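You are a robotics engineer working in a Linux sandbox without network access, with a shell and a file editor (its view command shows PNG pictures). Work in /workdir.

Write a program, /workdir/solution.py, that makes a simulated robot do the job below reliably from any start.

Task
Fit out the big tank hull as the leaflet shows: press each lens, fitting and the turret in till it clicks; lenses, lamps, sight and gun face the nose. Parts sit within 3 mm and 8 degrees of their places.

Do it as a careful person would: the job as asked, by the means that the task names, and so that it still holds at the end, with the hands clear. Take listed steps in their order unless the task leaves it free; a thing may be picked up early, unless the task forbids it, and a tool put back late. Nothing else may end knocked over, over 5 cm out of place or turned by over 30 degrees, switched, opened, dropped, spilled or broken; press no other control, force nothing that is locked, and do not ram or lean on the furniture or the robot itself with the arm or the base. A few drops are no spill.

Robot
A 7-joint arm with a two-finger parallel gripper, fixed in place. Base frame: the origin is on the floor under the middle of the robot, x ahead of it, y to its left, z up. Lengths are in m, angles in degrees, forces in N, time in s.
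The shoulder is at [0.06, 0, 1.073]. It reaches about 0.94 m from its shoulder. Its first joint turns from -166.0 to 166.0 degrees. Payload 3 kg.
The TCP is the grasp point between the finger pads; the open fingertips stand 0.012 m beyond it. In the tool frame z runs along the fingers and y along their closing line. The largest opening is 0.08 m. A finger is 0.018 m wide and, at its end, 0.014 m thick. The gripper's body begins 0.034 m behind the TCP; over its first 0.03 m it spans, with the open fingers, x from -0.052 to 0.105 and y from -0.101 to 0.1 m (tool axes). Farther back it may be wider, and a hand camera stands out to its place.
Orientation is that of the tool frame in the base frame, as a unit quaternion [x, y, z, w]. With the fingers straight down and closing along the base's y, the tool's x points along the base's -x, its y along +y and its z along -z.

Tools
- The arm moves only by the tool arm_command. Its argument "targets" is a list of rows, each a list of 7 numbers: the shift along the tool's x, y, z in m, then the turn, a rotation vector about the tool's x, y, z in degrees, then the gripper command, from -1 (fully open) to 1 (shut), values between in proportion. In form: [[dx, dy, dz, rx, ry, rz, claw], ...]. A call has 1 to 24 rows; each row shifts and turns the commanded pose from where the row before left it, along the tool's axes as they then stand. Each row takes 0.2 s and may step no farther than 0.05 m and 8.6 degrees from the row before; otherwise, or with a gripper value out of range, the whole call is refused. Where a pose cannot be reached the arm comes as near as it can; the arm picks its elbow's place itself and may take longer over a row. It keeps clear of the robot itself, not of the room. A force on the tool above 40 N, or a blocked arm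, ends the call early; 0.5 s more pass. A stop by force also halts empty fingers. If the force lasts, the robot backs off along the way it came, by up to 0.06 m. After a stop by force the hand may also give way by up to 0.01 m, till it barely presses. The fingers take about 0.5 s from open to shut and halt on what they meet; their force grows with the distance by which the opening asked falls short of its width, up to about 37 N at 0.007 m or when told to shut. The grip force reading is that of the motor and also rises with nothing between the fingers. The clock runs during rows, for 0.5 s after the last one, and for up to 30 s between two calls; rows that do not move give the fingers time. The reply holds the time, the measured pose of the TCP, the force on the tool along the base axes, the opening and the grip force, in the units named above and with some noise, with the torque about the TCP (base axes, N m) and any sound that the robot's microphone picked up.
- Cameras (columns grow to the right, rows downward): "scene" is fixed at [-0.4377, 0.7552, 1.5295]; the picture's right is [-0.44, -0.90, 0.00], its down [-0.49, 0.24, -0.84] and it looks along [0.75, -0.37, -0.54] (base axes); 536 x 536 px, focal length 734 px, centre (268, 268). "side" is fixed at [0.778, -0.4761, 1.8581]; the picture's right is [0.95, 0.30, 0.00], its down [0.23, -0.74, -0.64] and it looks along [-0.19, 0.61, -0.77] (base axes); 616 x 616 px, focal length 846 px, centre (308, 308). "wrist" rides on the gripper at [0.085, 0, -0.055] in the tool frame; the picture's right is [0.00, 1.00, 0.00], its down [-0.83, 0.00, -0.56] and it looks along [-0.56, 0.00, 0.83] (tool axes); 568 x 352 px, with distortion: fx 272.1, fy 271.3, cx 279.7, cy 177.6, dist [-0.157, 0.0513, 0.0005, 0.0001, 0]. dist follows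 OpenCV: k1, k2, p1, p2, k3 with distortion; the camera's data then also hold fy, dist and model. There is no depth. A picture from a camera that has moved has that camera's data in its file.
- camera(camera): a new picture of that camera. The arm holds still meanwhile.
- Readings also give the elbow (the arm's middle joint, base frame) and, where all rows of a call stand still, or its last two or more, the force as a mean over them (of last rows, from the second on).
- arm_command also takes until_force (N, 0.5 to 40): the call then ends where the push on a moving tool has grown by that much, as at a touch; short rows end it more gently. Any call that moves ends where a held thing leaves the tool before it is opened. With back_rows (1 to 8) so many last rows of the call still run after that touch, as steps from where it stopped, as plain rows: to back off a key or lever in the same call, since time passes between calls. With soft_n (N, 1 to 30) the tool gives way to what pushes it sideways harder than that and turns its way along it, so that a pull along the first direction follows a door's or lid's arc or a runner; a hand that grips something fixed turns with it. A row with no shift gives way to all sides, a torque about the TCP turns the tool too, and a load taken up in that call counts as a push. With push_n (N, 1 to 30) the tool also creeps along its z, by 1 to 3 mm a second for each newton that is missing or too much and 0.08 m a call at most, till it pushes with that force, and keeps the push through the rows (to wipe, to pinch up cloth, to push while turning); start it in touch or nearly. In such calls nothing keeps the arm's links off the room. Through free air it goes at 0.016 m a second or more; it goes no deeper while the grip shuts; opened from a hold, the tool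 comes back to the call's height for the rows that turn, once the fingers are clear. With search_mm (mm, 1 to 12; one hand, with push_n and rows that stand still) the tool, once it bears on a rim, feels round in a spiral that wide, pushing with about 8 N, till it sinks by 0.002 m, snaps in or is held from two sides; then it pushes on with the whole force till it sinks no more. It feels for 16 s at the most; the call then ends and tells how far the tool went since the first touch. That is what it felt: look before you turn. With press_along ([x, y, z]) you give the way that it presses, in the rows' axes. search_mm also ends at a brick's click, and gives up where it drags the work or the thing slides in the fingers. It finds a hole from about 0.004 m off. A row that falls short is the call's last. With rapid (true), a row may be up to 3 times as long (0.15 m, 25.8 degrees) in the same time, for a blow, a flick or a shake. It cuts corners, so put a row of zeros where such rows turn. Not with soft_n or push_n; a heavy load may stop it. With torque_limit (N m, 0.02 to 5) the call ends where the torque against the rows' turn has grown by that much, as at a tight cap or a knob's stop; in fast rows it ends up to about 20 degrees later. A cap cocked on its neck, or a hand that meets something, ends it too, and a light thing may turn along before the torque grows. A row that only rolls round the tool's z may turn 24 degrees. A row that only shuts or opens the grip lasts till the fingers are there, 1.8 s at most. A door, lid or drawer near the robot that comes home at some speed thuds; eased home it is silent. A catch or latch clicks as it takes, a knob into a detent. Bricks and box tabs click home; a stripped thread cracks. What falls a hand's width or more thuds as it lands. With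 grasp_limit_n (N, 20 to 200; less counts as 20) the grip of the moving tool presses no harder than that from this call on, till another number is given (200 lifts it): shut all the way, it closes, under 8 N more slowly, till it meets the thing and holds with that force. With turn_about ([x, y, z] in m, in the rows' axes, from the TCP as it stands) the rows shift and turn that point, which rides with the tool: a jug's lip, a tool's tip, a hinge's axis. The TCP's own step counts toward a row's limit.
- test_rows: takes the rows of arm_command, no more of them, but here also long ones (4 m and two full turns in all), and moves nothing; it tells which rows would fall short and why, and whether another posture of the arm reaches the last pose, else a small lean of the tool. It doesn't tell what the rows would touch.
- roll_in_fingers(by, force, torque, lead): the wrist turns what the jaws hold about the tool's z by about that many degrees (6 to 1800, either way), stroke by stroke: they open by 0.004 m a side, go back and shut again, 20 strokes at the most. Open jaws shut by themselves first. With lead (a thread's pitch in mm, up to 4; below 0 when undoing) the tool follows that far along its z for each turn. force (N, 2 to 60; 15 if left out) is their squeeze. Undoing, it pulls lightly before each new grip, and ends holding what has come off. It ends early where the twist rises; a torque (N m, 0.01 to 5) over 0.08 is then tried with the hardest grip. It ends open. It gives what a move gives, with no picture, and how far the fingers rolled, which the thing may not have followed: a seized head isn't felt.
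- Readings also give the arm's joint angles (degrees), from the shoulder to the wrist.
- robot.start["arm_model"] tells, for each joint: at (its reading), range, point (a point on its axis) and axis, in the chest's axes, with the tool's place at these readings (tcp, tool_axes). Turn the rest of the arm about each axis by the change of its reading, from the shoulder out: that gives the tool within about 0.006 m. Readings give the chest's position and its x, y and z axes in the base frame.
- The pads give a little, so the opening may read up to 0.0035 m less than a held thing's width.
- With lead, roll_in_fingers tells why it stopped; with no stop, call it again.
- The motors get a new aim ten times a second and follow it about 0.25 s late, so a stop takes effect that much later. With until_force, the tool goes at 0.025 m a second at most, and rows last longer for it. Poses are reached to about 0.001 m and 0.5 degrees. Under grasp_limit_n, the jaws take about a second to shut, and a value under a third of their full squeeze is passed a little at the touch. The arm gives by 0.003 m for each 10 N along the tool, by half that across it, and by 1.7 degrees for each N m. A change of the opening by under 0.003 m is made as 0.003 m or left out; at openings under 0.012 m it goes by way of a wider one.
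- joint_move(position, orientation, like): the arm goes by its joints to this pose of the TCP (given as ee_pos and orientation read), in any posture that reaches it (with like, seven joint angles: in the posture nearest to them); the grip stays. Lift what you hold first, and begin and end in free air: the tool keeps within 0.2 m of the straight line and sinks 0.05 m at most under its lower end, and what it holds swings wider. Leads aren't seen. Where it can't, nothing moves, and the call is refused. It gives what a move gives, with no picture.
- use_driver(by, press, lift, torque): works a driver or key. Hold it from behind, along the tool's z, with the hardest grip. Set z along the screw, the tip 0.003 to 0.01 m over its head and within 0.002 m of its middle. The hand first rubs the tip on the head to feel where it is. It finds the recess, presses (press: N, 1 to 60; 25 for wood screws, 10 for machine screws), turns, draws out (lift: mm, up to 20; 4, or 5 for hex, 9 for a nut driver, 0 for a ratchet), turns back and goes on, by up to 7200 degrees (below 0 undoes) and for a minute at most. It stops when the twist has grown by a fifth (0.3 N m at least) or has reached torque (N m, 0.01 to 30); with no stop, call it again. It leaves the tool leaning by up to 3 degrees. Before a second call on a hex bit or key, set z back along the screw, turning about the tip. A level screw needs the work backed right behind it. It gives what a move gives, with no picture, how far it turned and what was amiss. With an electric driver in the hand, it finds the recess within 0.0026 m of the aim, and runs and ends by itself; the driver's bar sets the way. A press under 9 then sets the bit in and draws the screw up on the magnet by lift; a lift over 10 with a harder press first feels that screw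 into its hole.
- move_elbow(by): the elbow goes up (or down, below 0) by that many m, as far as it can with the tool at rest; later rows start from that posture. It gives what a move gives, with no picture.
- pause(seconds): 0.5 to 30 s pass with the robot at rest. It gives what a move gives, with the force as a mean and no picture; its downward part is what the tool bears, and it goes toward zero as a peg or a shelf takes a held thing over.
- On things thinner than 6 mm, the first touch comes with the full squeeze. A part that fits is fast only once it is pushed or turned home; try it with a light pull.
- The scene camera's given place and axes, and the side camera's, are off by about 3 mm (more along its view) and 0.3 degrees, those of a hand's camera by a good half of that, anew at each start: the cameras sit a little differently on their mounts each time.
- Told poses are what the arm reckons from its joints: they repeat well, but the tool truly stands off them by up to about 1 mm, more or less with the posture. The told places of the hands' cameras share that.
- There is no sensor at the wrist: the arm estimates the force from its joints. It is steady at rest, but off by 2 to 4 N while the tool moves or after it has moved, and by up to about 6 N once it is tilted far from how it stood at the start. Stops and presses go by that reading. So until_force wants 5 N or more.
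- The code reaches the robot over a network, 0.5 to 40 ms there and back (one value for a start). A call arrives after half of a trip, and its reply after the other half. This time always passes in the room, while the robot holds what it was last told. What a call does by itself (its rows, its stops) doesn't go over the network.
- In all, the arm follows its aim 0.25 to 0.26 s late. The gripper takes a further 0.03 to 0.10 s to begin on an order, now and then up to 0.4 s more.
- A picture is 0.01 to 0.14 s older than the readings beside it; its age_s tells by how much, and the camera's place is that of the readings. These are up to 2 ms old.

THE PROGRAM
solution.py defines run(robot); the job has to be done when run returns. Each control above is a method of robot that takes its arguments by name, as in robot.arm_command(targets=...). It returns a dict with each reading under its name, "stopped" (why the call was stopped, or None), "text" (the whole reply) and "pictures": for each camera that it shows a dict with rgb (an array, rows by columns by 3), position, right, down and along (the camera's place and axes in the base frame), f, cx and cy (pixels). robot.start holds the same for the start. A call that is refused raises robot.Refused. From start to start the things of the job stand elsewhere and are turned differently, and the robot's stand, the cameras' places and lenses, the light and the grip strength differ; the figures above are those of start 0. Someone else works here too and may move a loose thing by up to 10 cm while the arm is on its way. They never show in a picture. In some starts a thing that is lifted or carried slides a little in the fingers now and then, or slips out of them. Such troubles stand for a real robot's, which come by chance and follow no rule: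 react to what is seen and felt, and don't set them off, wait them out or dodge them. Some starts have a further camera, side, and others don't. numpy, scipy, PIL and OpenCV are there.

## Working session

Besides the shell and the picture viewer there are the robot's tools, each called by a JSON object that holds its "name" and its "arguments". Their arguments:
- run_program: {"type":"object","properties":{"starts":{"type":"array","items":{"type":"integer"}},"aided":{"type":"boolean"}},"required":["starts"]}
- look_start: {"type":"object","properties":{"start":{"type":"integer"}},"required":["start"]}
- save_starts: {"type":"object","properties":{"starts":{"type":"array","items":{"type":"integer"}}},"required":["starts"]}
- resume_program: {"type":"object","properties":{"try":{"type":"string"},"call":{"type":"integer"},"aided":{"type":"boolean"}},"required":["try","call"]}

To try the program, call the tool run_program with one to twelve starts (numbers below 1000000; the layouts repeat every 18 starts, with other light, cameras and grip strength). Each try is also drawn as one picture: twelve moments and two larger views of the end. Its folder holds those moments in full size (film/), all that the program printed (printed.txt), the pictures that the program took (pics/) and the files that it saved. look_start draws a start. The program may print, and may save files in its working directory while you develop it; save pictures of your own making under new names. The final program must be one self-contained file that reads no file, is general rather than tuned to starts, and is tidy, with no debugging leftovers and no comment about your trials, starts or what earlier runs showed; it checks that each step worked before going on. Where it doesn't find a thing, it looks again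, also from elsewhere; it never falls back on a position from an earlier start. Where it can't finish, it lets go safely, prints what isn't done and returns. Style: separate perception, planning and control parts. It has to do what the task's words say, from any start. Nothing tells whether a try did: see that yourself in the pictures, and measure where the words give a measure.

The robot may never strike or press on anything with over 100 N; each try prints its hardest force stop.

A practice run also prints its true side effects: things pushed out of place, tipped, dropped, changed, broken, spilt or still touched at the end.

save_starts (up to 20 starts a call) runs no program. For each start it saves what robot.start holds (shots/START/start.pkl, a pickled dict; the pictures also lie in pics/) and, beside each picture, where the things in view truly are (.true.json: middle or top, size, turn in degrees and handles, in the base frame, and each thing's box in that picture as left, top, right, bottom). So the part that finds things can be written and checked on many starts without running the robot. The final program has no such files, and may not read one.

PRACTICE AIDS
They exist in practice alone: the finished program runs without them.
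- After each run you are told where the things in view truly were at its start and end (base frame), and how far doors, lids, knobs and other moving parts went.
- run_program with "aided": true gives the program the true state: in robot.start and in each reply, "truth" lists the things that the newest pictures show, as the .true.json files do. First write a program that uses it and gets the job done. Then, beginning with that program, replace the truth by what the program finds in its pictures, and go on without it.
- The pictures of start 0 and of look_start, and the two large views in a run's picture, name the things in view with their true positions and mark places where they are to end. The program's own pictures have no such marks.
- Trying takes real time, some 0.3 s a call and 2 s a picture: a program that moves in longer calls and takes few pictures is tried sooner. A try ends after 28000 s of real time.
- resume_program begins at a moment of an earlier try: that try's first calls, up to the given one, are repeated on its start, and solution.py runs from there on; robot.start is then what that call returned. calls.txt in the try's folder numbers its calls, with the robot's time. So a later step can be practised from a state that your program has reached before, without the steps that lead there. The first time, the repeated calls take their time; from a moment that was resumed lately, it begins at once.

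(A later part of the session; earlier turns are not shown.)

```bash
cd /workdir; cat src/50_plan.py
```

```text
# ================================================== planning

class Reach:
    """What the arm can reach with its elbow up, from the lengths of its links."""

    def __init__(self, start):
        model = start["arm_model"]
        points, tcp = np.array(model["point"]), np.array(model["tcp"])
        self.shoulder = points[0] + start["chest position"]
        self.upper_arm = np.linalg.norm(points[3] - points[0])
        self.forearm = np.linalg.norm(points[5] - points[3])
        self.hand = float((tcp - points[5]) @ model["axis"][6])
        self.offset = float(np.linalg.norm(np.cross(tcp - points[5], model["axis"][6])))
        self.roll_range = model["range"][6]

    def bearing(self, point):
        return heading(point - self.shoulder)

    def radius(self, point):
        return float(np.linalg.norm((point - self.shoulder)[:2]))

    def roll(self, tool):
        """The angle of the last joint at this tool pose."""
        middle = np.mean(self.roll_range)
        return wrap(self.bearing(tool[:3, 3]) - tool_yaw(tool) - middle) + middle

    def posture(self, tool):
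        """How much of the arm's length is to spare, and the angle between forearm and fingers."""
        along = tool[:3, 2]
        wrist = tool[:3, 3] - self.hand * along - self.shoulder
        wrist -= self.offset * unit(wrist - (wrist @ along) * along)
        span = np.linalg.norm(wrist)
        cosine = (self.forearm ** 2 + span ** 2 - self.upper_arm ** 2) / (2 * self.forearm * span)
        forearm = turn(unit(np.cross(Z, wrist)), np.degrees(np.arccos(np.clip(cosine, -1, 1)))) @ unit(wrist)
        outward = np.sign(np.cross(along, forearm) @ np.cross(wrist, Z))
        return self.upper_arm + self.forearm - span, outward * np.degrees(np.arccos(np.clip(forearm @ along, -1, 1)))


def tool_yaw(tool):
    """Where the hand camera would look, were the tool set upright by the shortest way."""
    x, y = tool[:3, 0], tool[:3, 1]
    return heading([y[1] - x[0], -y[0] - x[1]])


def sweep(reach, start, goal):
    """Poses between start and goal, on an arc round the shoulder, turning the way that the last joint allows."""
    swing = wrap(reach.bearing(goal[:3, 3]) - reach.bearing(start[:3, 3]))
    twist = swing + reach.roll(start) - reach.roll(goal)
    foot = make_pose(reach.shoulder)

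    def swung(pose, about_shoulder, about_itself):
        place = apply(foot @ make_pose(rotation=turn(Z, about_shoulder)) @ inverse(foot), pose[:3, 3])
        return make_pose(place, turn(Z, about_itself) @ pose[:3, :3])

    unswung = swung(goal, -swing, -twist)
    count = int(np.ceil(max(abs(twist) / 7.5, difference(start, goal)[0] / 0.04, 1)))
    return [swung(between(start, unswung, i / count), swing * i / count, twist * i / count) for i in range(1, count)]


def box_surface(x, y, z, step):
    """Points (m) on the faces of a box given in mm."""
    ticks = [np.linspace(a, b, max(2, int(abs(b - a) / step) + 2)) for a, b in (x, y, z)]
    points = np.stack(np.meshgrid(*ticks), axis=-1).reshape(-1, 3)
    return points[np.any((points == points.min(axis=0)) | (points == points.max(axis=0)), axis=1)] * MM


FINGERTIP = 12 * MM
FINGER = np.concatenate([box_surface((-9, 9), (0, 14), (-6, 12), 4), box_surface((-10, 10), (0, 20), (-14, -6), 7),
                         box_surface((-11, 11), (0, 27), (-34, -14), 7)])
HAND = np.concatenate([box_surface(*box) for box in (
    ((-19, 19), (-100, 100), (-35, -34), 7), ((-26, 26), (-101, 101), (-56, -55), 12),
    ((-32, 32), (-101, 101), (-100, -80), 30), ((-52, -28), (-20, 20), (-90, -45), 12),
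    ((72, 105), (-17, 17), (-90, -50), 12), ((80, 96), (-17, 17), (-46, -45), 8),
    ((-50, 50), (-50, 50), (-300, -100), 100))])


def finger_points(opening):
    one = FINGER + Y * opening / 2
    return np.concatenate([one, one * [1, -1, 1]])


def outer_points(part):
    return np.concatenate([apply(pose, box_surface(*zip(low / MM, high / MM), 8)) for pose, low, high in part.boxes()])


def floor_under(part):
    place = [*part.middle[:2], part.body[:, 2].min()]
    return make_pose(place), np.array([-0.1, -0.1, -0.02]), np.array([0.1, 0.1, 0.0])


@dataclass(eq=False)
class Hold:
    """A way to pinch a part."""
    axis: np.ndarray        # the level line along which the fingers close
    width: float
    aim: np.ndarray         # the tool's z passes through this point
    tip: float              # height of the fingertips
    price: float = 0.0
    leans: tuple = (0, 7, 14, 20, 26, 31)
    rolls: bool = False     # the part is round between the fingers, so the hand leans toward either finger
    presses: bool = True    # the part can be pressed home in this hold
    slack: float = 0.0      # by how much the width may differ, as the part gives way to the fingers

    def placed(self, pose):
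        return replace(self, axis=pose[:3, :3] @ self.axis, aim=apply(pose, self.aim), tip=pose[2, 3] + self.tip)

    def tools(self):
        """The tool's poses, each with its lean."""
        for flip, lean in itertools.product((0, 180), sorted({*self.leans, *np.negative(self.leans)})):
            yaw = heading(self.axis) + 90 + flip
            if self.rolls:
                rotation = pointing_down(yaw) @ turn(X, lean)
                back = self.tip + FINGERTIP - self.aim[2]
            else:
                rotation = pointing_down(yaw, lean)
                back = (self.tip - (FINGER @ rotation[2]).min() - self.aim[2]) / -rotation[2, 2]
            yield make_pose(self.aim - back * rotation[:, 2], rotation), abs(lean)


def make_hold(axis, width, aim, tip, **options):
    return Hold(axis, width * MM, np.array(aim, float) * MM, tip * MM, **options)


def block_holds(name):
    """Across the block, low or higher up, and lengthwise; a sloping face leaves only a low hold for carrying."""
    width, length, _ = KINDS[name].size / MM
    lengthwise = (make_hold(Y, length, (0, 0, 17), 2.0, price=6.0, presses=False) if KINDS[name].mark
                  else make_hold(Y, length, (0, 0, 17), 6.2))
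    return [make_hold(X, width, (0, 0, 17), 6.2), make_hold(X, width, (0, 0, 18), 7.8, price=9.0), lengthwise]


HOLDS = {name: block_holds(name) for name in ("lens", "lamp", "locker", "grille", "sight")}
HOLDS["drum"] = [make_hold(X, 30.4, (0, 0, 18), 10.0), make_hold(X, 30.4, (0, 0, 19), 12.5, price=5.0),
                 make_hold(Y, 16.9, (0, 0, 12.7), 8.7, price=4.0, leans=(0, 5, 10, 14), rolls=True)]
HOLDS["turret"] = [make_hold(X, 54.3, (0, 0, 40), 27.8, leans=(0, 7)),
                   make_hold(X, 54.5, (0, 0, 38), 25.6, leans=(14, 20, 26, 31)),
                   make_hold(X, 2 * GUN_RADIUS, (0, -58, GUN_HEIGHT), 17.0, presses=False)]
HOLDS["cupola"] = [make_hold(turn(Z, angle) @ X, 19.0, (0, 0, 14), 2.8) for angle in (0, 45, 90, 135)]


def usual_holds(part):
    return [hold.placed(part.pose) for hold in HOLDS[part.kind.name]]


def makeshift_holds(part, skews=(0, 15, -15, 30, -30), offsets=(0, 6, -6), leans=(0, 14, 26, 35)):
    """Holds for carrying a small part that has fallen or is hemmed in: also askew and off its middle."""
    body, holds = part.body, []
    foot, height = body[:, 2].min(), np.ptp(body[:, 2])
    axes = [axis for axis in part.pose[:3, :3].T if abs(axis[2]) < 0.6 and len(part.kind.solids) == 1]
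    tips = {2 * MM, max(2 * MM, height - 11 * MM), height - 6 * MM}
    for axis, skew, offset, tip in itertools.product(axes, skews, offsets, sorted(tips)):
        line = turn(Z, heading(axis) + skew) @ X
        width = np.ptp(body @ line)
        aim = np.array([*part.middle[:2], foot + tip + 11 * MM]) + offset * MM * np.cross(Z, line)
        price = 20 + 0.6 * abs(skew) + 2 * abs(offset) + 30 * abs(axis[2]) + 8 * (tip > height - 7 * MM)
        holds.append(Hold(line, width, aim, foot + tip, price, leans, presses=False,
                          slack=width - np.ptp(body @ axis) + 1.5 * MM))
    return holds


@dataclass(eq=False)
class Grasp:
    hold: Hold
    tool: np.ndarray        # the tool's pose in the part's frame
    opening: float          # that of the fingers before they shut
    cost: float


@dataclass(eq=False)
class Transfer:
    """How a part is taken and where it is brought."""
    part: Thing
    grasp: Grasp
    goal: np.ndarray
    turn: np.ndarray        # which of its like poses the part takes at the goal
    leaving: float          # the opening for letting go
    cost: float


@dataclass(eq=False)
class Load:
    """A part in the fingers."""
    part: Thing             # with the pose from which it was taken
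    grasp: Grasp
    held: np.ndarray        # its pose in the tool frame
    width: float
    picture: Picture = None     # how it looked when freshly gripped

    def corners(self):
        return apply(self.held, self.part.kind.corners)

    def tool_for(self, pose):
        return pose @ inverse(self.held)


def cheapest(options):
    return min((option for option in options if option), key=lambda option: option.cost, default=None)


class Planner:
    def __init__(self, reach, bench):
        self.reach, self.bench = reach, bench

    def past_back(self, tool):
        return self.bench.floor.past_back(apply(tool, HAND)) if self.bench.floor else -1.0

    def strain(self, tool):
        """A price for the pose: nearness to the arm's limits and to the leaflet. Infinite if out of reach."""
        spare, bend = self.reach.posture(tool)
        roll, (least, most) = self.reach.roll(tool), self.reach.roll_range
        roll_spare = min(roll - least, most - roll)
        if spare < 6 * MM or bend < 0 or roll_spare < 12:
            return np.inf
        return (0.8 * max(0.0, 25 - spare / MM) + 0.4 * max(0.0, 28 - bend) + 0.2 * max(0.0, 35 - roll_spare)
                + 0.5 * max(0.0, self.past_back(tool) / MM + 5))

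    def pulled_in(self, tool, past_back=0.0):
        """The pose, brought toward the robot till it is in easy reach and clear of the leaflet."""
        inward = unit((self.reach.shoulder - tool[:3, 3]) * [1, 1, 0])
        for _ in range(60):
            if self.reach.posture(tool)[0] > 8 * MM and self.past_back(tool) <= past_back:
                break
            tool = shifted(tool, 5 * MM * inward)
        return tool

    def lifted(self, tool, load=None):
        """The pose, raised till hand and load pass over everything on the bench."""
        points = np.concatenate([finger_points(0.06), HAND] + ([load.corners()] if load else []))
        top = self.bench.top() if self.bench.hull else USUAL_MAT_HEIGHT + 0.2
        return shifted(tool, Z * max(0.0, top + 0.012 - apply(tool, points)[:, 2].min()))

    def route(self, start, goal, load=None):
        """Poses that lead up, across and down to the goal."""
        up, over = self.lifted(start, load), self.lifted(goal, load)
        allowed = max(0.0, self.past_back(up), self.past_back(over))
        across = [self.pulled_in(self.lifted(pose, load), allowed) for pose in sweep(self.reach, up, over)]
        return [up, *across, over, goal]

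    def view(self, target, height, swivel=0.0):
        """A tool pose from which the hand camera, this high over the mat, looks at the target."""
        floor = self.bench.floor
        yaw = swivel + (heading(floor.outward) if floor else self.reach.bearing(target))
        eye = np.array([*target[:2], self.bench.level]) + height * (Z - 0.42 * turn(Z, yaw) @ X)
        rotation = pointing_down(yaw)
        return self.pulled_in(make_pose(eye - rotation @ CAMERA_MOUNT[:3, 3], rotation), -0.01)

    def swivels(self, part, height):
        """Sides from which to look at the part, first those that show most of it."""
        def hidden(swivel):
            tool = self.view(part.middle, height, swivel)
            share = self.bench.share_hidden(part, apply(tool, CAMERA_MOUNT[:3, 3]))
            return share + 0.001 * abs(swivel % 80) + 2.0 * np.isinf(self.strain(tool))
        return sorted((0, 80, -80, 40, -40, 120, -120), key=hidden)

    def search_views(self, near):
        """Targets, heights and swivels of views that cover the mat, those near this place first."""
        floor, hull = self.bench.floor, self.bench.hull
        across = np.cross(Z, floor.outward)
        spots = [hull.place + a * across + b * floor.outward
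                 for a in np.arange(-0.36, 0.37, 0.18) for b in (-0.12, 0.0, 0.12)]
        spots.sort(key=lambda spot: np.linalg.norm(spot - near))
        return [(near, 0.22, 0.0)] + [(spot, 0.19, swivel) for swivel in (0.0, -70.0, 70.0) for spot in spots]

    def crowding(self, tool, obstacles):
        """A price for the nearness of the hand's body to the floor and the obstacles. Infinite if it may touch."""
        hand = apply(tool, HAND)
        hand = hand[hand[:, 2] < self.bench.level + 0.11]
        if not len(hand):
            return 0.0
        room = min(gap(hand, obstacles, 4 * MM), hand[:, 2].min() - self.bench.level - 0.01)
        return np.inf if room < 1.5 * MM else 100.0 * (room < 4 * MM)

    def price(self, tool, obstacles):
        price = self.strain(tool) + 0.02 * abs(self.reach.roll(tool))
        return price + self.crowding(tool, obstacles) if np.isfinite(price) else price

    @staticmethod
    def free_opening(tool, width, plays, margin, obstacles):
        """The widest opening, with one of these plays a side, at which the fingers keep the margin; or None."""
        for opening in (min(width + 2 * play * MM, 0.08) for play in plays):
            fingers = apply(tool, np.concatenate([finger_points(width), finger_points(opening)]))
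            if gap(fingers, obstacles, margin) >= margin:
                return opening
        return None

    def has_room(self, tool, opening, part):
        """Whether the hand, round the part, keeps clear of everything else."""
        points = np.concatenate([finger_points(opening), HAND])
        return gap(apply(tool, points), self.bench.obstacles(but=part), MM) > 0.0

    def leaving_opening(self, tool, load):
        """The opening with which to let go of a load that has been set down."""
        width, obstacles = max(load.width, load.grasp.hold.width), self.bench.obstacles(but=load.part)
        return self.free_opening(tool, width, (8, 5, 3), 1.5 * MM, obstacles) or width + 3 * MM

    def grasps(self, part, holds):
        """The grasps by which the hand can get at the part, the cheapest first."""
        obstacles, grasps = self.bench.obstacles(but=part) + [floor_under(part)], []
        for hold in holds:
            for tool, lean in hold.tools():
                failures = sum(abs(tool[:3, 1] @ failed[:3, 1]) > 0.98 and difference(tool, failed)[0] < 0.01
                               for failed in part.failed_grasps)
                cost = hold.price + 0.35 * lean + 40 * failures + self.price(tool, obstacles)
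                if np.isinf(cost):
                    continue
                opening = self.free_opening(tool, hold.width, (8, 5, 3), 1.5 * MM, obstacles)
                if not opening and hold.slack:
                    opening, cost = self.free_opening(tool, hold.width, (3, 2), 0.3 * MM, obstacles), cost + 50
                if opening:
                    grasps.append(Grasp(hold, inverse(part.pose) @ tool, opening, cost))
        return sorted(grasps, key=lambda grasp: grasp.cost)

    def transfer(self, part, grasps, goal, turns=(0,)):
        """The cheapest way to bring the part to the goal in one of these grasps, or None."""
        obstacles = self.bench.obstacles(but=part)
        options = [(grasp.cost + self.price(goal @ turned @ grasp.tool, obstacles), grasp, turned)
                   for grasp in grasps for turned in (make_pose(rotation=turn(Z, angle)) for angle in turns)]
        options = [option for option in options if np.isfinite(option[0])]
        for cost, grasp, turned in sorted(options, key=lambda option: option[0]):
            tool, width = goal @ turned @ grasp.tool, grasp.hold.width
            narrow = self.free_opening(shifted(tool, 1.5 * MM * Z), width, (1.5,), 0.2 * MM, obstacles)
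            if narrow:
                wide = self.free_opening(tool, width, (4,), 2 * MM, obstacles)
                return Transfer(part, grasp, goal, turned, wide or narrow, cost)
        return None

    def fitting(self, part, slot):
        """The way to press the part into the slot straight from where it stands, or None."""
        if not self.bench.stands_ready(part):
            return None
        grasps = self.grasps(part, [hold for hold in usual_holds(part) if hold.presses])
        return self.transfer(part, grasps, self.bench.seat(slot), part.kind.turns[::1 + len(part.kind.turns) // 12])

    def tipping(self, part):
        """The way to tip a part that lies on the floor onto its foot, or a quarter turn nearer to that; or None.

        From its sloping face a part is first tipped onto a flank.
        """
        if is_upright(part.pose) or self.bench.on_hull(part.middle):
            return None
        ups, options = (X, -X) if -0.8 < part.pose[2, 2] < -0.3 else (Z,), []
        holds = makeshift_holds(part, (0,), (0,), (26, 31, 36, 42))
        grasps = self.grasps(part, [hold for hold in holds if abs(hold.axis @ part.pose[:3, :3] @ ups[0]) < 0.5])
        for twist in (0, 45, -45, 90, -90) if grasps else ():
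            for place in itertools.islice(self.free_places(part, twist), 1):
                options += [self.tipping_at(part, place, replace(grasp, cost=grasp.cost + 0.05 * abs(twist)), up, short)
                            for grasp, up, short in itertools.product(grasps, ups, (0, 10, 20))]
        return cheapest(options)

    def tipping_at(self, part, place, grasp, up, short):
        """The transfer that raises the part's axis up at this place; the last degrees, short, it falls by itself."""
        line, up = (place @ grasp.tool)[:3, 1], place[:3, :3] @ up
        needed = np.degrees(np.arctan2(np.cross(up, Z) @ line, up[2]))
        angle = np.sign(needed) * (min(abs(needed), 90) - short)
        tipped = Thing(part.kind, make_pose(rotation=turn(line, angle) @ place[:3, :3]))
        tool, floor = tipped.pose @ grasp.tool, Thing(part.kind, place).body[:, 2].min()
        if tool[2, 2] > -np.cos(np.radians(45)):
            return None
        lowest = min(tipped.body[:, 2].min(), apply(tool, FINGER)[:, 2].min() - 4.5 * MM)
        goal = shifted(tipped.pose, [*(apply(place, part.kind.centre) - tipped.middle)[:2], floor - lowest])
        price = 0.7 * short + (tipped.body[:, 2].min() - lowest) / MM
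        return self.transfer(part, [replace(grasp, cost=grasp.cost + price)], goal)

    def free_places(self, part, twist):
        """Poses of the part, turned by the twist, on free flat floor in easy reach, the nearest first."""
        obstacles = self.bench.obstacles(but=part)
        turned = Thing(part.kind, make_pose(rotation=turn(Z, twist) @ part.pose[:3, :3]))
        turned.pose = shifted(turned.pose, -turned.body[:, 2].min() * Z)
        body, points = turned.body, outer_points(turned)

        def price(place):
            radius = self.reach.radius(place)
            return np.linalg.norm(place - part.place) + 3 * max(0.0, radius - 0.77, 0.52 - radius)

        for place in sorted(level_grid(part.place, 0.24, 0.02, self.bench.level).reshape(-1, 3), key=price):
            height = self.bench.floor.flat_height(place + body[body[:, 2] < 5 * MM])
            if height is not None:
                place = place + height * Z
                if gap(place + body, obstacles, 0.022) > 0.022 and gap(place + points, obstacles, 6 * MM) > 6 * MM:
                    yield shifted(turned.pose, place)

    def relocation(self, part, later_cost, twists):
        """The cheapest way to set the part down at a free place, or None. later_cost prices the part as it is there."""
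        for holds in (usual_holds(part) if is_upright(part.pose) else [], makeshift_holds(part)):
            grasps, options = self.grasps(part, holds)[:60], []
            for twist in twists if grasps else ():
                for pose in itertools.islice(self.free_places(part, twist), 0, 48, 2):
                    transfer = self.transfer(part, grasps, pose)
                    if transfer:
                        with self.bench.supposing(part, pose):
                            transfer.cost += later_cost() + 0.05 * abs(twist)
                        if np.isfinite(transfer.cost):
                            options.append(transfer)
                            break
            if options:
                return cheapest(options)
        return None

    def staging(self, part, slot):
        """The way to bring the part to a place where its next step can be taken, or None."""
        def later_cost():
            step = self.fitting(part, slot) or self.tipping(part)
            return step.cost if step else np.inf
        if self.bench.on_hull(part.middle):
            return self.relocation(part, lambda: 0.0, (0, 45, -45))
        return self.relocation(part, later_cost, (0, 45, -45) if is_upright(part.pose) else (0, 45, -45, 90, -90))

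    def clearing(self, part):
        """The way to move the nearest of the part's neighbours away from it, or None."""
        def distance(other):
            return gap(outer_points(other), part.boxes())
        for other in sorted((other for other in self.bench.loose if other is not part), key=distance):
            if distance(other) < 0.035:
                transfer = self.relocation(other, lambda: 0.0 if distance(other) > 0.04 else np.inf, (0, 45, -45))
                if transfer:
                    return transfer
        return None

    def thumb(self, slot):
        """The tool's pose with the shut fingertips on top of the part in this slot, or None."""
        seat = self.bench.seat(slot)
        top = apply(seat, slot.kind.crown)
        obstacles = [box for box in self.bench.obstacles() if gap(top[None], [box]) > 4 * MM]
        options = []
        for yaw, lean in itertools.product(heading(seat[:3, 1]) + np.arange(0, 360, 90), (0, 8, 16)):
            rotation = pointing_down(yaw, lean)
            tool = make_pose(top - rotation @ [9 * MM * (lean > 0), 0.0, FINGERTIP], rotation)
            if self.free_opening(tool, 0.0, (0,), 0.5 * MM, obstacles) is not None:
                options.append((self.price(tool, obstacles) + lean, tool))
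        cost, tool = min(options, key=lambda option: option[0], default=(np.inf, None))
        return tool if np.isfinite(cost) else None
```

```bash
cd /workdir; cat src/30_kit.py src/60_arm.py
```

```text
# ================================================== perception: models of the hand and the kit (in mm)

CAMERA_TILT = np.radians(34.2)
CAMERA_MOUNT = make_pose([0.085, 0.0, -0.055], np.array([
    [0.0, 1.0, 0.0],
    [-np.cos(CAMERA_TILT), 0.0, -np.sin(CAMERA_TILT)],
    [-np.sin(CAMERA_TILT), 0.0, np.cos(CAMERA_TILT)]]).T)


def finger_boxes(opening):
    """Boxes (low, high) in the tool frame that enclose the fingers."""
    boxes = []
    for side in (1, -1):
        for inner, outer, top, bottom, half in ((0, 13, -5.5, 10, 9.7), (7, 20, -14, -5, 10), (12, 27, -36, -14, 11)):
            y = sorted(side * (opening / 2 + d * MM) for d in (inner, outer))
            boxes.append((np.array([-half * MM, y[0], top * MM]), np.array([half * MM, y[1], bottom * MM])))
    return boxes


def pad_edges(opening):
    """The outline of the black pads as the hand camera sees it, in the tool frame."""
    near, far, top, tip, thick = 11.17, -7.74, -6.1, 7.5, 8.0
    edges = Edges()
    for side in (1, -1):
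        def point(x, depth, z):
            return np.array([x * MM, side * (opening / 2 + depth * MM), z * MM])
        edges.add(point(near, thick, top), point(near, thick, tip), (X, X), side * Y, piece=3 * MM, trim=1.5 * MM)
        edges.add(point(near, thick, top), point(far, thick, top), (-Z, -Z), side * Y, piece=3 * MM, trim=1.5 * MM)
        edges.add(point(near, 2, tip), point(near, thick, tip), (X, X), Z, piece=2 * MM)
        edges.add(point(far, 2, top), point(far, thick, top), (-Z, -Z), -X, piece=2 * MM)
    return edges


def locate_hand_camera(data, opening):
    """The hand camera's true pose in the tool frame, from where it sees the finger pads."""
    pads, to_camera = pad_edges(opening), inverse(CAMERA_MOUNT)
    seen = Edges().join(pads, to_camera)
    fit = fit_edges([Picture(data, np.eye(4))], seen, np.eye(4), [MM, MM, 2 * MM, 0.17, 0.17, 0.17])
    return CAMERA_MOUNT @ inverse(fit.pose)


def add_rim(edges, middle, size):
    """The chamfered rim of a socket for a foot of this size; middle is level with the rim's top."""
    inner = np.asarray(size, float) / 2 + 0.65
    for half, drop, inward in ((inner + 1.95, 0.0, 1), (inner, 1.65, -1)):
        for out, along, far, long in ((X, Y, half[0], half[1]), (Y, X, half[1], half[0])):
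            for side in (1, -1):
                centre = np.asarray(middle, float) + side * out * far - Z * drop
                face = Z if inward > 0 else Z - 1.65 * side * out
                edges.add((centre - along * long) * MM, (centre + along * long) * MM, (face, face),
                          -inward * side * out, piece=4.5 * MM, trim=MM)


def add_prism(edges, profile, half_width, rounded=False):
    """A (y, z) profile, counter-clockwise, drawn out along x."""
    points = np.array([[0.0, y, z] for y, z in profile]) * MM
    normals = np.cross(np.roll(points, -1, axis=0) - points, X)
    reach = X * half_width * MM
    for i, (a, b) in enumerate(zip(points, np.roll(points, -1, axis=0))):
        edges.add(a - reach, a + reach, (normals[i - 1], normals[i]), outline=rounded, piece=3.5 * MM)
        for side in (1, -1):
            edges.add(a + side * reach, b + side * reach, (side * X, normals[i]), piece=3 * MM,
                      trim=0.0 if rounded else 0.7 * MM)
    return edges


def add_circle(edges, middle, radius, faces, step=15, bright=0):
    """A level circle; faces gives the two normals from the outward direction."""
    for angle in range(0, 360, step):
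        a, out, b = (turn(Z, angle + share * step) @ X for share in (0, 0.5, 1))
        edges.add((middle + a * radius) * MM, (middle + b * radius) * MM, faces(out), bright * out,
                  piece=1.0, trim=0.0)


def box_corners(x, y, z):
    return np.array(list(itertools.product(x, y, z)), float)


def circle(radius, count=24):
    angles = np.arange(count) * 2 * np.pi / count
    return radius * np.stack([np.cos(angles), np.sin(angles)], axis=1)


@dataclass(eq=False)
class Kind:
    """A kind of thing. Its frame: origin under the middle of its foot, z up, its face or nose toward -y."""
    name: str
    edges: Edges
    solids: list            # corners of its convex pieces, the main one first
    turns: tuple            # turns about z that leave it the same
    own: str                # materials that give it away
    maybe: str              # materials that it may also show, by shade or mirroring
    falls: tuple = ()       # the turns (axis, angle) that bring it into the other poses in which it may lie
    mark: tuple = None      # a material and the corners of its patch, counter-clockwise
    crown: np.ndarray = None                        # where fingertips can press on it
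    details: Edges = field(default_factory=Edges)   # fine lines that tell its top from its foot

    def __post_init__(self):
        body = self.solids[0]
        self.corners = np.concatenate(self.solids)
        self.size = np.ptp(body, axis=0)
        self.centre = body.min(axis=0) + self.size / 2
        self.grain = float(self.size.min()) / 12
        self.radius = float(np.linalg.norm(self.corners - self.centre, axis=1).max())
        self.rests = [np.eye(4)] + [make_pose(-(body @ turn(*fall)[2]).min() * Z, turn(*fall)) for fall in self.falls]
        if self.crown is None:
            self.crown = body[body[:, 2] > body[:, 2].max() - 0.1 * MM].mean(axis=0) * [0, 0.5, 1]

    def angle(self, a, b):
        """The angle between two poses of this kind, given its symmetry."""
        return min(difference(a @ make_pose(rotation=turn(Z, angle)), b)[1] for angle in self.turns)

    def mark_facing(self, pose, eye):
        """How squarely the mark faces the eye: 1 at best, 0 or less if it cannot be seen."""
        if not self.mark:
            return 0.0
        a, b, c = apply(pose, self.mark[1][:3])
        return float(unit(np.cross(b - a, c - b)) @ unit(eye - a))


def block_edges_and_corners(half_x, profile):
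    edges = add_prism(Edges(), [(y, max(z, 1.0)) for y, z in profile], half_x)
    return edges, [np.array([(x, y, z) for x in (-half_x, half_x) for y, z in profile]) * MM]


def striped_block_kind(name, half_x, half_y, height, own, maybe, stripes, width):
    """A block with stripes across its top at these y, and at their opposites."""
    details = Edges()
    for y in (side * (middle + edge * width / 2) for middle in stripes for side in (1, -1) for edge in (1, -1)):
        details.add(np.array([-5.5, y, height]) * MM, np.array([5.5, y, height]) * MM)
    shape = block_edges_and_corners(half_x, [(-half_y, 0), (half_y, 0), (half_y, height), (-half_y, height)])
    return Kind(name, *shape, (0, 180), own, maybe, ((Y, 90), (Y, 180), (X, 90)), details=details)


def sloped_block_kind(name, half_x, half_y, height, own, maybe, slope, face):
    """A block with a sloping face. slope: the height at which it begins and the y at which it ends."""
    upper, lower = np.array([0.0, slope[1], height]), np.array([0.0, -half_y, slope[0]])
    rise = unit(upper - lower)
    window = np.array([(-1, -1), (1, -1), (1, 1), (-1, 1)]) * [half_x - 0.8, 3.7]
    outline = circle(4.1, 12) if face == "yellow" else window
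    mark = (face, ((upper + lower) / 2 + outline @ np.stack([X, rise])) * MM)
    falls = ((Y, 90), (Y, -90), (X, -90), (X, 90), (X, 180 - heading(rise[1:])), (X, 180))
    shape = block_edges_and_corners(half_x, [(-half_y, 0), (half_y, 0), (half_y, height), upper[1:], lower[1:]])
    return Kind(name, *shape, (0,), own, maybe, falls, mark)


def drum_kind():
    profile = circle(8.45) + [0, 12.7]
    edges = add_prism(Edges(), profile, 15.05, rounded=True)
    for side in (1, -1):
        face = side * Y - 0.3 * Z
        edges.add(np.array([-13, 7 * side, 1]) * MM, np.array([13, 7 * side, 1]) * MM, (face, face))
    corners = [(x, y, z) for x in (-15, 15) for y, z in profile] + list(box_corners((-13, 13), (-7, 7), (0,)))
    details = add_prism(Edges(), [(-7, 0), (7, 0), (7, 4), (-7, 4)], 13)
    details.faces[details.faces[..., 2] > 0.5] = 0.0
    return Kind("drum", edges, [np.array(corners) * MM], (0, 180), "red", "other shade",
                falls=((X, 82), (Y, 90)), details=details)


def cupola_kind():
    edges = Edges()
    add_circle(edges, Z * 0.3, 9.55, lambda out: (out, -Z))
    add_circle(edges, Z * 9.45, 9.55, lambda out: (out, out))
    add_circle(edges, Z * 11.55, 8.27, lambda out: (Z, Z))
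    for angle in range(0, 360, 15):
        out = turn(Z, angle) @ X * 9.55
        edges.add(out * MM, (out + Z * 9.45) * MM, (turn(Z, 7.5) @ out, turn(Z, -7.5) @ out), outline=True)
    corners = [(x, y, z) for z, radius in ((0, 9.5), (9.5, 9.5), (11.5, 8.3)) for x, y in circle(radius)]
    hole = Edges()
    add_circle(hole, np.zeros(3), 3.6, lambda out: (-Z, -Z), step=30, bright=1)
    return Kind("cupola", edges, [np.array(corners) * MM], tuple(range(0, 360, 15)), "olive", "mat dark shade other",
                ((X, 90), (X, 180)), details=hole)


SIGHT_SOCKET = (-11.05, -9.55, 40.1, (14, 16))      # x, y, height of the rim's top, size of the foot that it takes
CUPOLA_PEG = np.array([11.05, 14.55, 36.6])
GUN_HEIGHT, GUN_RADIUS, GUN_TIP = 26.8, 3.2, -141.5


def turret_kind():
    def ring(points, z):
        return np.array([(x, y, z) for x, y in points] + [(-x, y, z) for x, y in points[::-1]]) * MM
    roof = ring([(10.1, -29.1), (25.0, -14.4), (26.0, 13.6), (21.3, 41.2)], 36.6)
    skirt = ring([(10.2, -32.5), (26.9, -15.8), (28.2, 14.8), (23.6, 42.4)], 17.5)
    edges = Edges()
    for i in range(8):
        j = (i + 1) % 8
        wall = np.cross(skirt[j] - skirt[i], roof[i] - skirt[i])
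        edges.add(roof[i], roof[j], (Z, wall))
        if i != 7:
            edges.add(skirt[i], skirt[j], (wall, wall))
    add_rim(edges, SIGHT_SOCKET[:3], SIGHT_SOCKET[3])
    mantlet = np.array([(8.05, -31.7, 32.2), (8.05, -38.75, 32.2), (-8.05, -38.75, 32.2), (-8.05, -31.7, 32.2)]) * MM
    for a, b in zip(mantlet, mantlet[1:]):
        edges.add(a, b)
    for angle in range(0, 360, 20):
        out = turn(Y, angle) @ X
        for start, end in ((-43, -77), (-105, -135)):
            edges.add((out * GUN_RADIUS + [0, start, GUN_HEIGHT]) * MM, (out * GUN_RADIUS + [0, end, GUN_HEIGHT]) * MM,
                      (turn(Y, -10) @ out, turn(Y, 10) @ out), outline=True, piece=6 * MM)
    foot = np.array([(x, y, 0.0) for x, y in circle(25.0)]) * MM
    gun = np.array([(x, y, GUN_HEIGHT + z) for y in (-30, GUN_TIP) for x, z in circle(GUN_RADIUS + 0.3, 8)]) * MM
    return Kind("turret", edges, [np.concatenate([roof, skirt, foot]), gun], (0,), "tan",
                "white olive mat dark shade other", crown=np.array([-5.0, -6.0, SIGHT_SOCKET[2]]) * MM)


KINDS = {kind.name: kind for kind in (
    sloped_block_kind("lens", 8.0, 5.5, 14.0, "navy foil", "tray shade dark other", (6.5, -1.05), "foil"),
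    sloped_block_kind("lamp", 7.0, 6.05, 15.2, "white yellow", "tray navy mat olive tan dark shade other",
                      (6.4, -1.8), "yellow"),
    striped_block_kind("locker", 6.05, 18.1, 13.9, "olive", "mat dark shade other", (10.0,), 2.6),
    striped_block_kind("grille", 13.1, 16.1, 12.0, "dark shade", "white other", (1.8, 5.5, 9.25, 12.95), 1.5),
    drum_kind(),
    turret_kind(),
    cupola_kind(),
    sloped_block_kind("sight", 7.05, 8.0, 15.0, "dark shade foil", "navy other", (7.2, -3.45), "foil"))}

# For each pair of the hull's sockets: x, y, height of the rim's top, size of the foot that it takes.
HULL_SOCKETS = {"lens": (26.0, -57.0, 55.6, (16, 11)),
                "lamp": (46.05, -85.05, 55.0, (14, 12.3)),
                "locker": (50.4, -0.95, 55.6, (12.2, 36.2)),
                "grille": (22.0, 59.05, 55.3, (26.1, 32.1)),
                "drum": (21.0, 104.05, 47.7, (26, 13.9))}
TURRET_HOLE = np.array([0.0, -8.6, 50.7])


def hull_kind():
    edges = Edges()
    for x, y, top, size in HULL_SOCKETS.values():
        for side in (1, -1):
            add_rim(edges, (side * x, y, top), size)
    add_circle(edges, TURRET_HOLE, 26.05, lambda out: (Z, Z), step=12, bright=1)
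    profile = [(-85, 0), (-122, 26), (-94, 52), (114, 50), (118, 26), (85, 0)]
    corners = np.array([(x, y, z) for x in (-58, 58) for y, z in profile]) * MM
    hole = (TURRET_HOLE + np.pad(circle(26.0), ((0, 0), (0, 1)))) * MM
    return Kind("hull", edges, [corners], (0,), "tan", "white olive dark shade other red foil navy",
                mark=("dark", hole))


HULL = hull_kind()
DECK_HEIGHT = 51 * MM


def rim_box(x, y, top, size):
    """The box (low, high) round a socket's rim."""
    half = np.array(size) / 2 + 2.6
    return np.array([*([x, y] - half), top - 12]) * MM, np.array([*([x, y] + half), top]) * MM


def hull_boxes():
    """Boxes (low, high) that enclose the bare hull."""
    boxes = [((-60, -122, 0), (60, -110, 40)), ((-60, -110, 0), (60, 82, 51)), ((-42, 82, 0), (42, 125, 43)),
             ((-60, 82, 0), (-42, 118, 51)), ((42, 82, 0), (60, 118, 51))]
    rims = [rim_box(side * x, y, top, size) for x, y, top, size in HULL_SOCKETS.values() for side in (1, -1)]
    return [(np.array(low) * MM, np.array(high) * MM) for low, high in boxes] + rims


@dataclass(eq=False)
class Slot:
    """A place for a part: its pose there in its carrier's frame, and how deep it goes in."""
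    kind: Kind
    seat: np.ndarray
    depth: float
    carrier: "Slot" = None      # the turret's slot, or None for the hull itself
    filled: bool = False        # a part stands in it
    clicked: bool = False       # it has clicked home
    fast: bool = False          # and nothing may have loosened it since
    thumbed: int = 0            # how often it was pressed after letting go


def leaflet_slots():
    """All places, in the order of the leaflet's steps."""
    def slot(name, mouth, depth, carrier=None):
        return Slot(KINDS[name], make_pose((mouth - Z * depth) * MM), depth * MM, carrier)
    slots = [slot(name, np.array([side * x, y, top]), 3.3 if name == "drum" else 3.7)
             for name, (x, y, top, _) in HULL_SOCKETS.items() for side in (1, -1)]
    turret = slot("turret", TURRET_HOLE, 9.7)
    return slots + [turret, slot("cupola", CUPOLA_PEG + 7 * Z, 7.0, turret),
                    slot("sight", SIGHT_SOCKET[:3], 3.7, turret)]


# ================================================== control

class Setback(Exception):
    """A step did not go as planned."""


class Arm:
    """The robot's arm, gripper, microphone and cameras."""

    ROW_SHIFT, ROW_TURN, ROWS = 0.045, 8.0, 24
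    PRESS_STEP, PRESS_LIMIT = 1.6 * MM, 30.0
    YIELD = 0.1 * MM        # sideways step for each newton of side force while pressing

    def __init__(self, robot):
        self.robot = robot
        self.reach = Reach(robot.start)
        self.snapped, self.pops = False, []
        self._read(robot.start)
        self.want_opening(self.opening)
        self.mount = locate_hand_camera(robot.start["pictures"]["wrist"], self.opening)

    def _read(self, reply):
        self.tool = make_pose(reply["ee_pos"], Rotation.from_quat(reply["orientation"]).as_matrix())
        self.force = np.array(reply["contact_force"], float)
        self.opening = float(reply["opening"])
        self.stopped = reply.get("stopped")
        heard = str(reply.get("heard") or "")
        self.snapped |= "snap" in heard
        if "pop" in heard:
            self.pops.append(self.tool[:3, 3])
        log(*(["  !", self.stopped, reply.get("heard")] if self.stopped or reply.get("heard") else []), setattr(self, "joints", np.array(reply["joint angles"])) or "")

    def _run(self, rows, **options):
        for first in range(0, len(rows), self.ROWS):
            targets = [[*map(float, row), self.claw] for row in rows[first:first + self.ROWS]]
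            try:
                self._read(self.robot.arm_command(targets=targets, **options))
            except self.robot.Refused as refusal:
                raise Setback(f"a move was refused: {refusal}") from None
            if self.stopped:
                return False
        return True

    def heard_snap(self):
        """Whether a part has snapped home since the last asking."""
        heard, self.snapped = self.snapped, False
        return heard

    def heard_pops(self):
        """Where the TCP was whenever a part has popped out since the last asking."""
        places, self.pops = self.pops, []
        return places

    def want_opening(self, opening):
        """The opening for the moves to come."""
        self.claw = float(np.clip(1.0 - opening / 0.04, -1.0, 1.0))

    def set_opening(self, opening):
        self.want_opening(opening)
        self._run([np.zeros(6)])

    def follow(self, poses, step=ROW_SHIFT, **options):
        """Go through the poses on straight lines; tells whether the arm got through without a stop."""
        rows, last = [], self.tool
        for goal in poses:
            distance, angle = difference(last, goal)
            count = int(np.ceil(max(distance / step, angle / self.ROW_TURN) - 1e-6))
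            points = [last] + [between(last, goal, (i + 1) / count) for i in range(count)]
            changes = [inverse(a) @ b for a, b in zip(points, points[1:])]
            rows += [[*change[:3, 3], *turn_vector(change[:3, :3])] for change in changes]
            last = goal
        return self._run(rows, **options)

    def move(self, *poses, step=ROW_SHIFT):
        if not self.follow(poses, step):
            raise Setback(f"a move was stopped: {self.stopped}")

    def settle_at(self, goal):
        """Take out what is left of the way to a goal that the tool is near."""
        if difference(self.tool, goal)[0] > 0.4 * MM:
            self.move(goal)

    def feel_toward(self, goal, force):
        """Go to the goal slowly and end at a touch of this force; tells whether there was none."""
        return self.follow([goal], 4 * MM, until_force=force)

    def nudge(self, shift):
        return self._run([[*(shift @ self.tool[:3, :3]), 0.0, 0.0, 0.0]])

    def press(self, travel, past_click=False):
        """Push down step by step, giving way sideways, till a click or the limit, and ease off."""
        start, rest = self.tool[:3, 3], self.force
        asked, load = np.zeros(3), np.zeros(3)
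        self.heard_snap()
        while ((past_click or not self.snapped) and np.linalg.norm(load) < self.PRESS_LIMIT
               and start[2] - self.tool[2, 3] < travel):
            step = self.YIELD * load * [1, 1, 0] * (load[2] > 3.0) - self.PRESS_STEP * Z
            if not self.nudge(step):
                return
            asked, load = asked + step, self.force - rest
            log("    p", asked * 1e3, (self.tool[:3, 3] - start) * 1e3, load, self.opening * 1e3)
        sprung = asked - (self.tool[:3, 3] - start)
        self.nudge(-sprung * max(0.0, 1.0 - 0.7 * MM / max(-sprung[2], 0.1 * MM)))
        log("    eased", (self.tool[:3, 3] - start) * 1e3, self.force - rest)

    def look(self):
        data = self.robot.camera(camera="wrist")["pictures"]["wrist"]
        return Picture(data, self.tool @ self.mount, self.tool, self.opening)

    def fixed_views(self):
        names = [name for name in self.robot.start["pictures"] if name != "wrist"]
        return [Picture(self.robot.camera(camera=name)["pictures"][name]) for name in names]
```

```bash
cd /workdir; cat src/25_colours.py; cat dev.py dl.py t10.py; ls runs/027_start135/pics | head -80; ls runs/027_start135/pics | wc -l
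```

```text
# ================================================== perception: colours and painted models

# For each material: logarithms of red/green, blue/green and lightness against the fingers' grey, then their spreads.
MATERIALS = {
    "tray": ((-0.36, 0.56, -0.40), (0.12, 0.12, 0.35)),
    "navy": ((-0.55, 0.65, -1.20), (0.25, 0.22, 0.22)),
    "foil": ((-1.20, 0.25, -0.50), (0.20, 0.30, 0.35)),
    "mat": ((-0.30, -0.18, -0.80), (0.06, 0.06, 0.50)),
    "olive": ((-0.13, -0.28, -0.95), (0.06, 0.09, 0.50)),
    "tan": ((0.09, -0.26, -0.40), (0.05, 0.08, 0.50)),
    "dark": ((0.02, -0.03, -1.45), (0.09, 0.10, 0.50)),
    "shade": ((-0.12, 0.22, -1.40), (0.12, 0.15, 0.35)),
    "white": ((0.01, -0.03, 0.15), (0.06, 0.07, 0.30)),
    "yellow": ((0.20, -0.75, 0.00), (0.10, 0.20, 0.30)),
    "red": ((0.72, -0.10, -0.80), (0.20, 0.20, 0.50)),
    "other": ((0.00, 0.00, -0.50), (0.60, 0.60, 1.20))}


def log_colour(rgb):
    red, green, blue = np.moveaxis(np.maximum(rgb, 0.0) + 4.0, -1, 0)
    return np.stack([np.log(red / green), np.log(blue / green), np.log((red + green + blue) / 3)], axis=-1)


def reference_grey(picture):
    """The fingers' grey: seen directly by the hand camera, else judged from the white of table and walls."""
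    if picture.tool is None:
        colours = log_colour(picture.rgb[::4, ::4]).reshape(-1, 3)
        return np.median(colours[colours[:, 2] >= np.percentile(colours[:, 2], 75)], axis=0) - [0.01, -0.03, 0.35]
    spots = [(10 * MM, side * (picture.opening / 2 + y * MM), z * MM)
             for side in (1, -1) for y, z in ((16, -16), (18, -20), (19, -24))]
    return log_colour(np.median(picture.colours(picture.project(apply(picture.tool, spots))), axis=0))


class Paint:
    """For each pixel of a picture, how likely it shows each material."""

    def __init__(self, picture):
        self.picture = picture
        colour = log_colour(cv2.GaussianBlur(picture.rgb, (0, 0), 0.6)) - reference_grey(picture)
        colour[..., 0] = np.maximum(colour[..., 0], -1.2)
        odds = np.stack([np.exp(-0.5 * (((colour - mean) / spread) ** 2).sum(axis=-1)) / np.prod(spread) + 1e-12
                         for mean, spread in MATERIALS.values()])
        self.shares = dict(zip(MATERIALS, (odds / odds.sum(axis=0)).astype(np.float32)))
        self.open_view = picture.open_view()

    def of(self, materials):
        return sum((self.shares[name] for name in materials.split()), np.float32(0)) * self.open_view

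    def at(self, materials, points):
        """The materials' share where the points show; zero outside the picture."""
        pixels = self.picture.project(points)
        columns, rows = np.moveaxis(np.clip(np.rint(pixels).astype(int), 0, self.picture.size - 1), -1, 0)
        return self.of(materials)[rows, columns] * self.picture.inside(pixels, 0)


class Patch:
    """A square of the picture round a point, coarsely sampled, on which a painted model is tried out."""

    SLACK, MARK_WEIGHT = 10, 2.0

    def __init__(self, paint, kind, point):
        self.picture, self.kind = paint.picture, kind
        self.cells = int(2.3 * kind.radius / kind.grain) + 8
        self.middle = self.picture.project(point)
        around = self.picture.project(point + kind.grain * np.concatenate([np.eye(3), -np.eye(3)]))
        self.cell = np.linalg.norm(around - self.middle, axis=1).max()
        side = self.cells + 2 * self.SLACK
        warp = np.column_stack([self.cell * np.eye(2), self.middle - self.cell * (side - 1) / 2])

        def sample(image):
            soft = cv2.GaussianBlur(image, (0, 0), 0.4 * self.cell) if self.cell > 1.5 else image
            return cv2.warpAffine(soft, warp, (side, side), flags=cv2.INTER_LINEAR | cv2.WARP_INVERSE_MAP)

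        own, maybe, seen = sample(paint.of(kind.own)), sample(paint.of(kind.maybe)), sample(paint.open_view)
        mark = sample(paint.of(kind.mark[0])) if kind.mark else np.zeros_like(own)
        self.gains = np.dstack([own + 0.1 * maybe, mark])
        self.costs = np.dstack([seen - 0.8 * maybe, seen, np.maximum(own, sample(paint.of("dark shade"))), mark])

    def _draw(self, pose, shapes):
        mask = np.zeros((2 * self.cells, 2 * self.cells), np.uint8)
        for corners in shapes:
            cells = (self.picture.project(apply(pose, corners)) - self.middle) / self.cell
            outline = cv2.convexHull(np.rint(16 * (2 * cells + self.cells - 0.5)).astype(np.int32))
            cv2.fillConvexPoly(mask, outline, 255, shift=4)
        return cv2.resize(mask, None, fx=0.5, fy=0.5, interpolation=cv2.INTER_AREA).astype(np.float32) / 255

    def overlaps(self, pose):
        """How well the posed model covers its materials, and nothing else (0 to 1), for each shift in cells."""
        body, mark = self._draw(pose, self.kind.solids), self._draw(pose, [])
        if self.kind.mark_facing(pose, self.picture.eye) > 0:
            mark = np.minimum(self._draw(pose, [self.kind.mark[1]]), body)
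        near = cv2.dilate(body, np.ones((11, 11)))
        plain, marked = body - mark, self.MARK_WEIGHT * mark
        ring, unmarked = near - cv2.dilate(body, np.ones((3, 3))), self.MARK_WEIGHT * near - marked
        gain = cv2.matchTemplate(self.gains, np.dstack([plain, marked]), cv2.TM_CCORR)
        cost = cv2.matchTemplate(self.costs, np.dstack([plain, marked, ring, unmarked]), cv2.TM_CCORR)
        return gain / np.maximum(cost, 0.5 * (plain + marked).sum() + 1e-6)

    def best_shift(self, pose):
        """The best overlap, and the pose shifted to it on its level."""
        overlaps = self.overlaps(pose)
        row, column = np.unravel_index(overlaps.argmax(), overlaps.shape)
        centre = apply(pose, self.kind.centre)
        pixel = self.picture.project(centre) + self.cell * (np.array([column, row]) - self.SLACK)
        return float(overlaps.max()), shifted(pose, self.picture.on_level(pixel, centre[2]) - centre)


def overlap(paint, kind, pose):
    """How well the kind, at this pose, matches the picture's colours."""
    near = slice(Patch.SLACK - 1, Patch.SLACK + 2)
    return float(Patch(paint, kind, apply(pose, kind.centre)).overlaps(pose)[near, near].max())
import pickle,json,cv2,numpy as np
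def load(s): return pickle.load(open(f'/workdir/shots/{s}/start.pkl','rb'))
def truth(s):
    names={}
    for c in ['scene','side','wrist']:
        try: T=json.load(open(f'/workdir/shots/{s}/pics/000_{c}.true.json'))['things']
        except FileNotFoundError: continue
        for x in T: names[(x['name'],tuple(x['centre']))]=x
    return list(names.values())
def pic(path):
    p=json.load(open(path.replace('.png','.json')))
    p={k:(np.array(v) if isinstance(v,list) else v) for k,v in p.items()}
    p['rgb']=cv2.imread(path)[...,::-1].copy(); return p
def proj(p,X):
    X=np.asarray(X,float)-p['position']
    x=X@p['right'];y=X@p['down'];z=X@p['along']
    x=x/z;y=y/z
    if 'dist' in p:
        k1,k2,p1,p2,k3=p['dist'];r2=x*x+y*y;g=1+k1*r2+k2*r2*r2+k3*r2**3
        x,y=x*g+2*p1*x*y+p2*(r2+2*x*x),y*g+p1*(r2+2*y*y)+2*p2*x*y
    return np.stack([p['f']*x+p['cx'],p.get('fy',p['f'])*y+p['cy']],-1)
def ray(p,uv):
    uv=np.asarray(uv,float)
    x=(uv[...,0]-p['cx'])/p['f'];y=(uv[...,1]-p['cy'])/p.get('fy',p['f'])
    if 'dist' in p:
        k1,k2,p1,p2,k3=p['dist'];x0,y0=x,y
        for _ in range(20):
            r2=x*x+y*y;g=1+k1*r2+k2*r2*r2+k3*r2**3
            x,y=(x0-2*p1*x*y-p2*(r2+2*x*x))/g,(y0-p1*(r2+2*y*y)-2*p2*x*y)/g
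    d=x[...,None]*p['right']+y[...,None]*p['down']+p['along']
    return d/np.linalg.norm(d,axis=-1,keepdims=True)
def tri(obs):
    A=np.zeros((3,3));b=np.zeros(3)
    for p,uv in obs:
        d=ray(p,uv);M=np.eye(3)-np.outer(d,d);A+=M;b+=M@p['position']
    return np.linalg.solve(A,b)
def onz(p,uv,z):
    d=ray(p,uv);return p['position']+d*((z-p['position'][2])/d[...,2])[...,None]
def save(name,rgb): cv2.imwrite('/workdir/v/'+name+'.png',np.ascontiguousarray(rgb[...,::-1]))
import glob
def wrists(run): return [pic(f) for f in sorted(glob.glob(f'/workdir/runs/{run}*/pics/*wrist.png'))]
def sheet(name,I,cols,k=1.0,labels=None):
    I=[cv2.resize(np.ascontiguousarray(i),None,fx=k,fy=k,interpolation=cv2.INTER_CUBIC) for i in I]
    h=max(i.shape[0] for i in I);w=max(i.shape[1] for i in I)
    I=[cv2.copyMakeBorder(i,0,h-i.shape[0],0,w-i.shape[1],cv2.BORDER_CONSTANT) for i in I]
    for n,i in enumerate(I): cv2.putText(i,str(n if labels is None else labels[n]),(3,16),0,0.55,(255,255,0),1,cv2.LINE_AA)
    while len(I)%cols: I.append(np.zeros_like(I[0]))
    save(name,np.vstack([np.hstack(I[r:r+cols]) for r in range(0,len(I),cols)]))
from pfit import *
def loads(run,tags=None):
    for f in sorted(glob.glob('/workdir/runs/%s*/dump.pkl'%run)):
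        s=int(f.split('start')[1].split('/')[0]);i=0
        with open(f,'rb') as o:
            while True:
                try: tag,rgb,v,kw=pickle.load(o)
                except EOFError: break
                p=Picture.__new__(Picture);p.__dict__.update(v);p.rgb=rgb.astype(np.float32)
                if tags is None or tag in tags: yield s,i,tag,p,kw
                i+=1
import sys,time,glob,json
import lib
from lib import *
import dev
lib.log=lambda *a:None
for run in sys.argv[1:]:
    f=sorted(glob.glob('runs/%s/pics/*wrist.png'%run))
    for path in f[:2]:
        d=dev.pic(path)
        P=Picture(d);tool=P.pose@inverse(CAMERA_MOUNT)
        if abs(P.eye[2]-1.0515)>0.01: continue
        out=[]
        for dz in (0,.004,.015,-.025,.036):
            up=make_pose([0,0,dz]);t=time.time()
            b=Bench();ok=b.spot_hull(Paint(Picture(d,up@P.pose,up@tool,0.08)))
            out.append('%s %.1f m%.2f %.0fs'%(ok,(b.level-dz)*1e3,b.hull.merit if ok else 0,time.time()-t))
        print(run,' | '.join(out));break
000_scene.json
000_scene.png
000_side.json
000_side.png
000_wrist.json
000_wrist.png
001_scene.json
001_scene.png
002_side.json
002_side.png
004_wrist.json
004_wrist.png
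007_wrist.json
007_wrist.png
009_wrist.json
009_wrist.png
012_wrist.json
012_wrist.png
014_wrist.json
014_wrist.png
016_wrist.json
016_wrist.png
018_wrist.json
018_wrist.png
021_wrist.json
021_wrist.png
024_wrist.json
024_wrist.png
026_wrist.json
026_wrist.png
029_wrist.json
029_wrist.png
035_wrist.json
035_wrist.png
038_wrist.json
038_wrist.png
060_wrist.json
060_wrist.png
086_wrist.json
086_wrist.png
112_wrist.json
112_wrist.png
115_wrist.json
115_wrist.png
118_wrist.json
118_wrist.png
121_wrist.json
121_wrist.png
124_wrist.json
124_wrist.png
127_wrist.json
127_wrist.png
129_wrist.json
129_wrist.png
132_wrist.json
132_wrist.png
134_wrist.json
134_wrist.png
137_wrist.json
137_wrist.png
139_wrist.json
139_wrist.png
142_wrist.json
142_wrist.png
144_wrist.json
144_wrist.png
147_wrist.json
147_wrist.png
149_wrist.json
149_wrist.png
151_wrist.json
151_wrist.png
154_wrist.json
154_wrist.png
156_wrist.json
156_wrist.png
159_wrist.json
159_wrist.png
161_wrist.json
161_wrist.png
460
```

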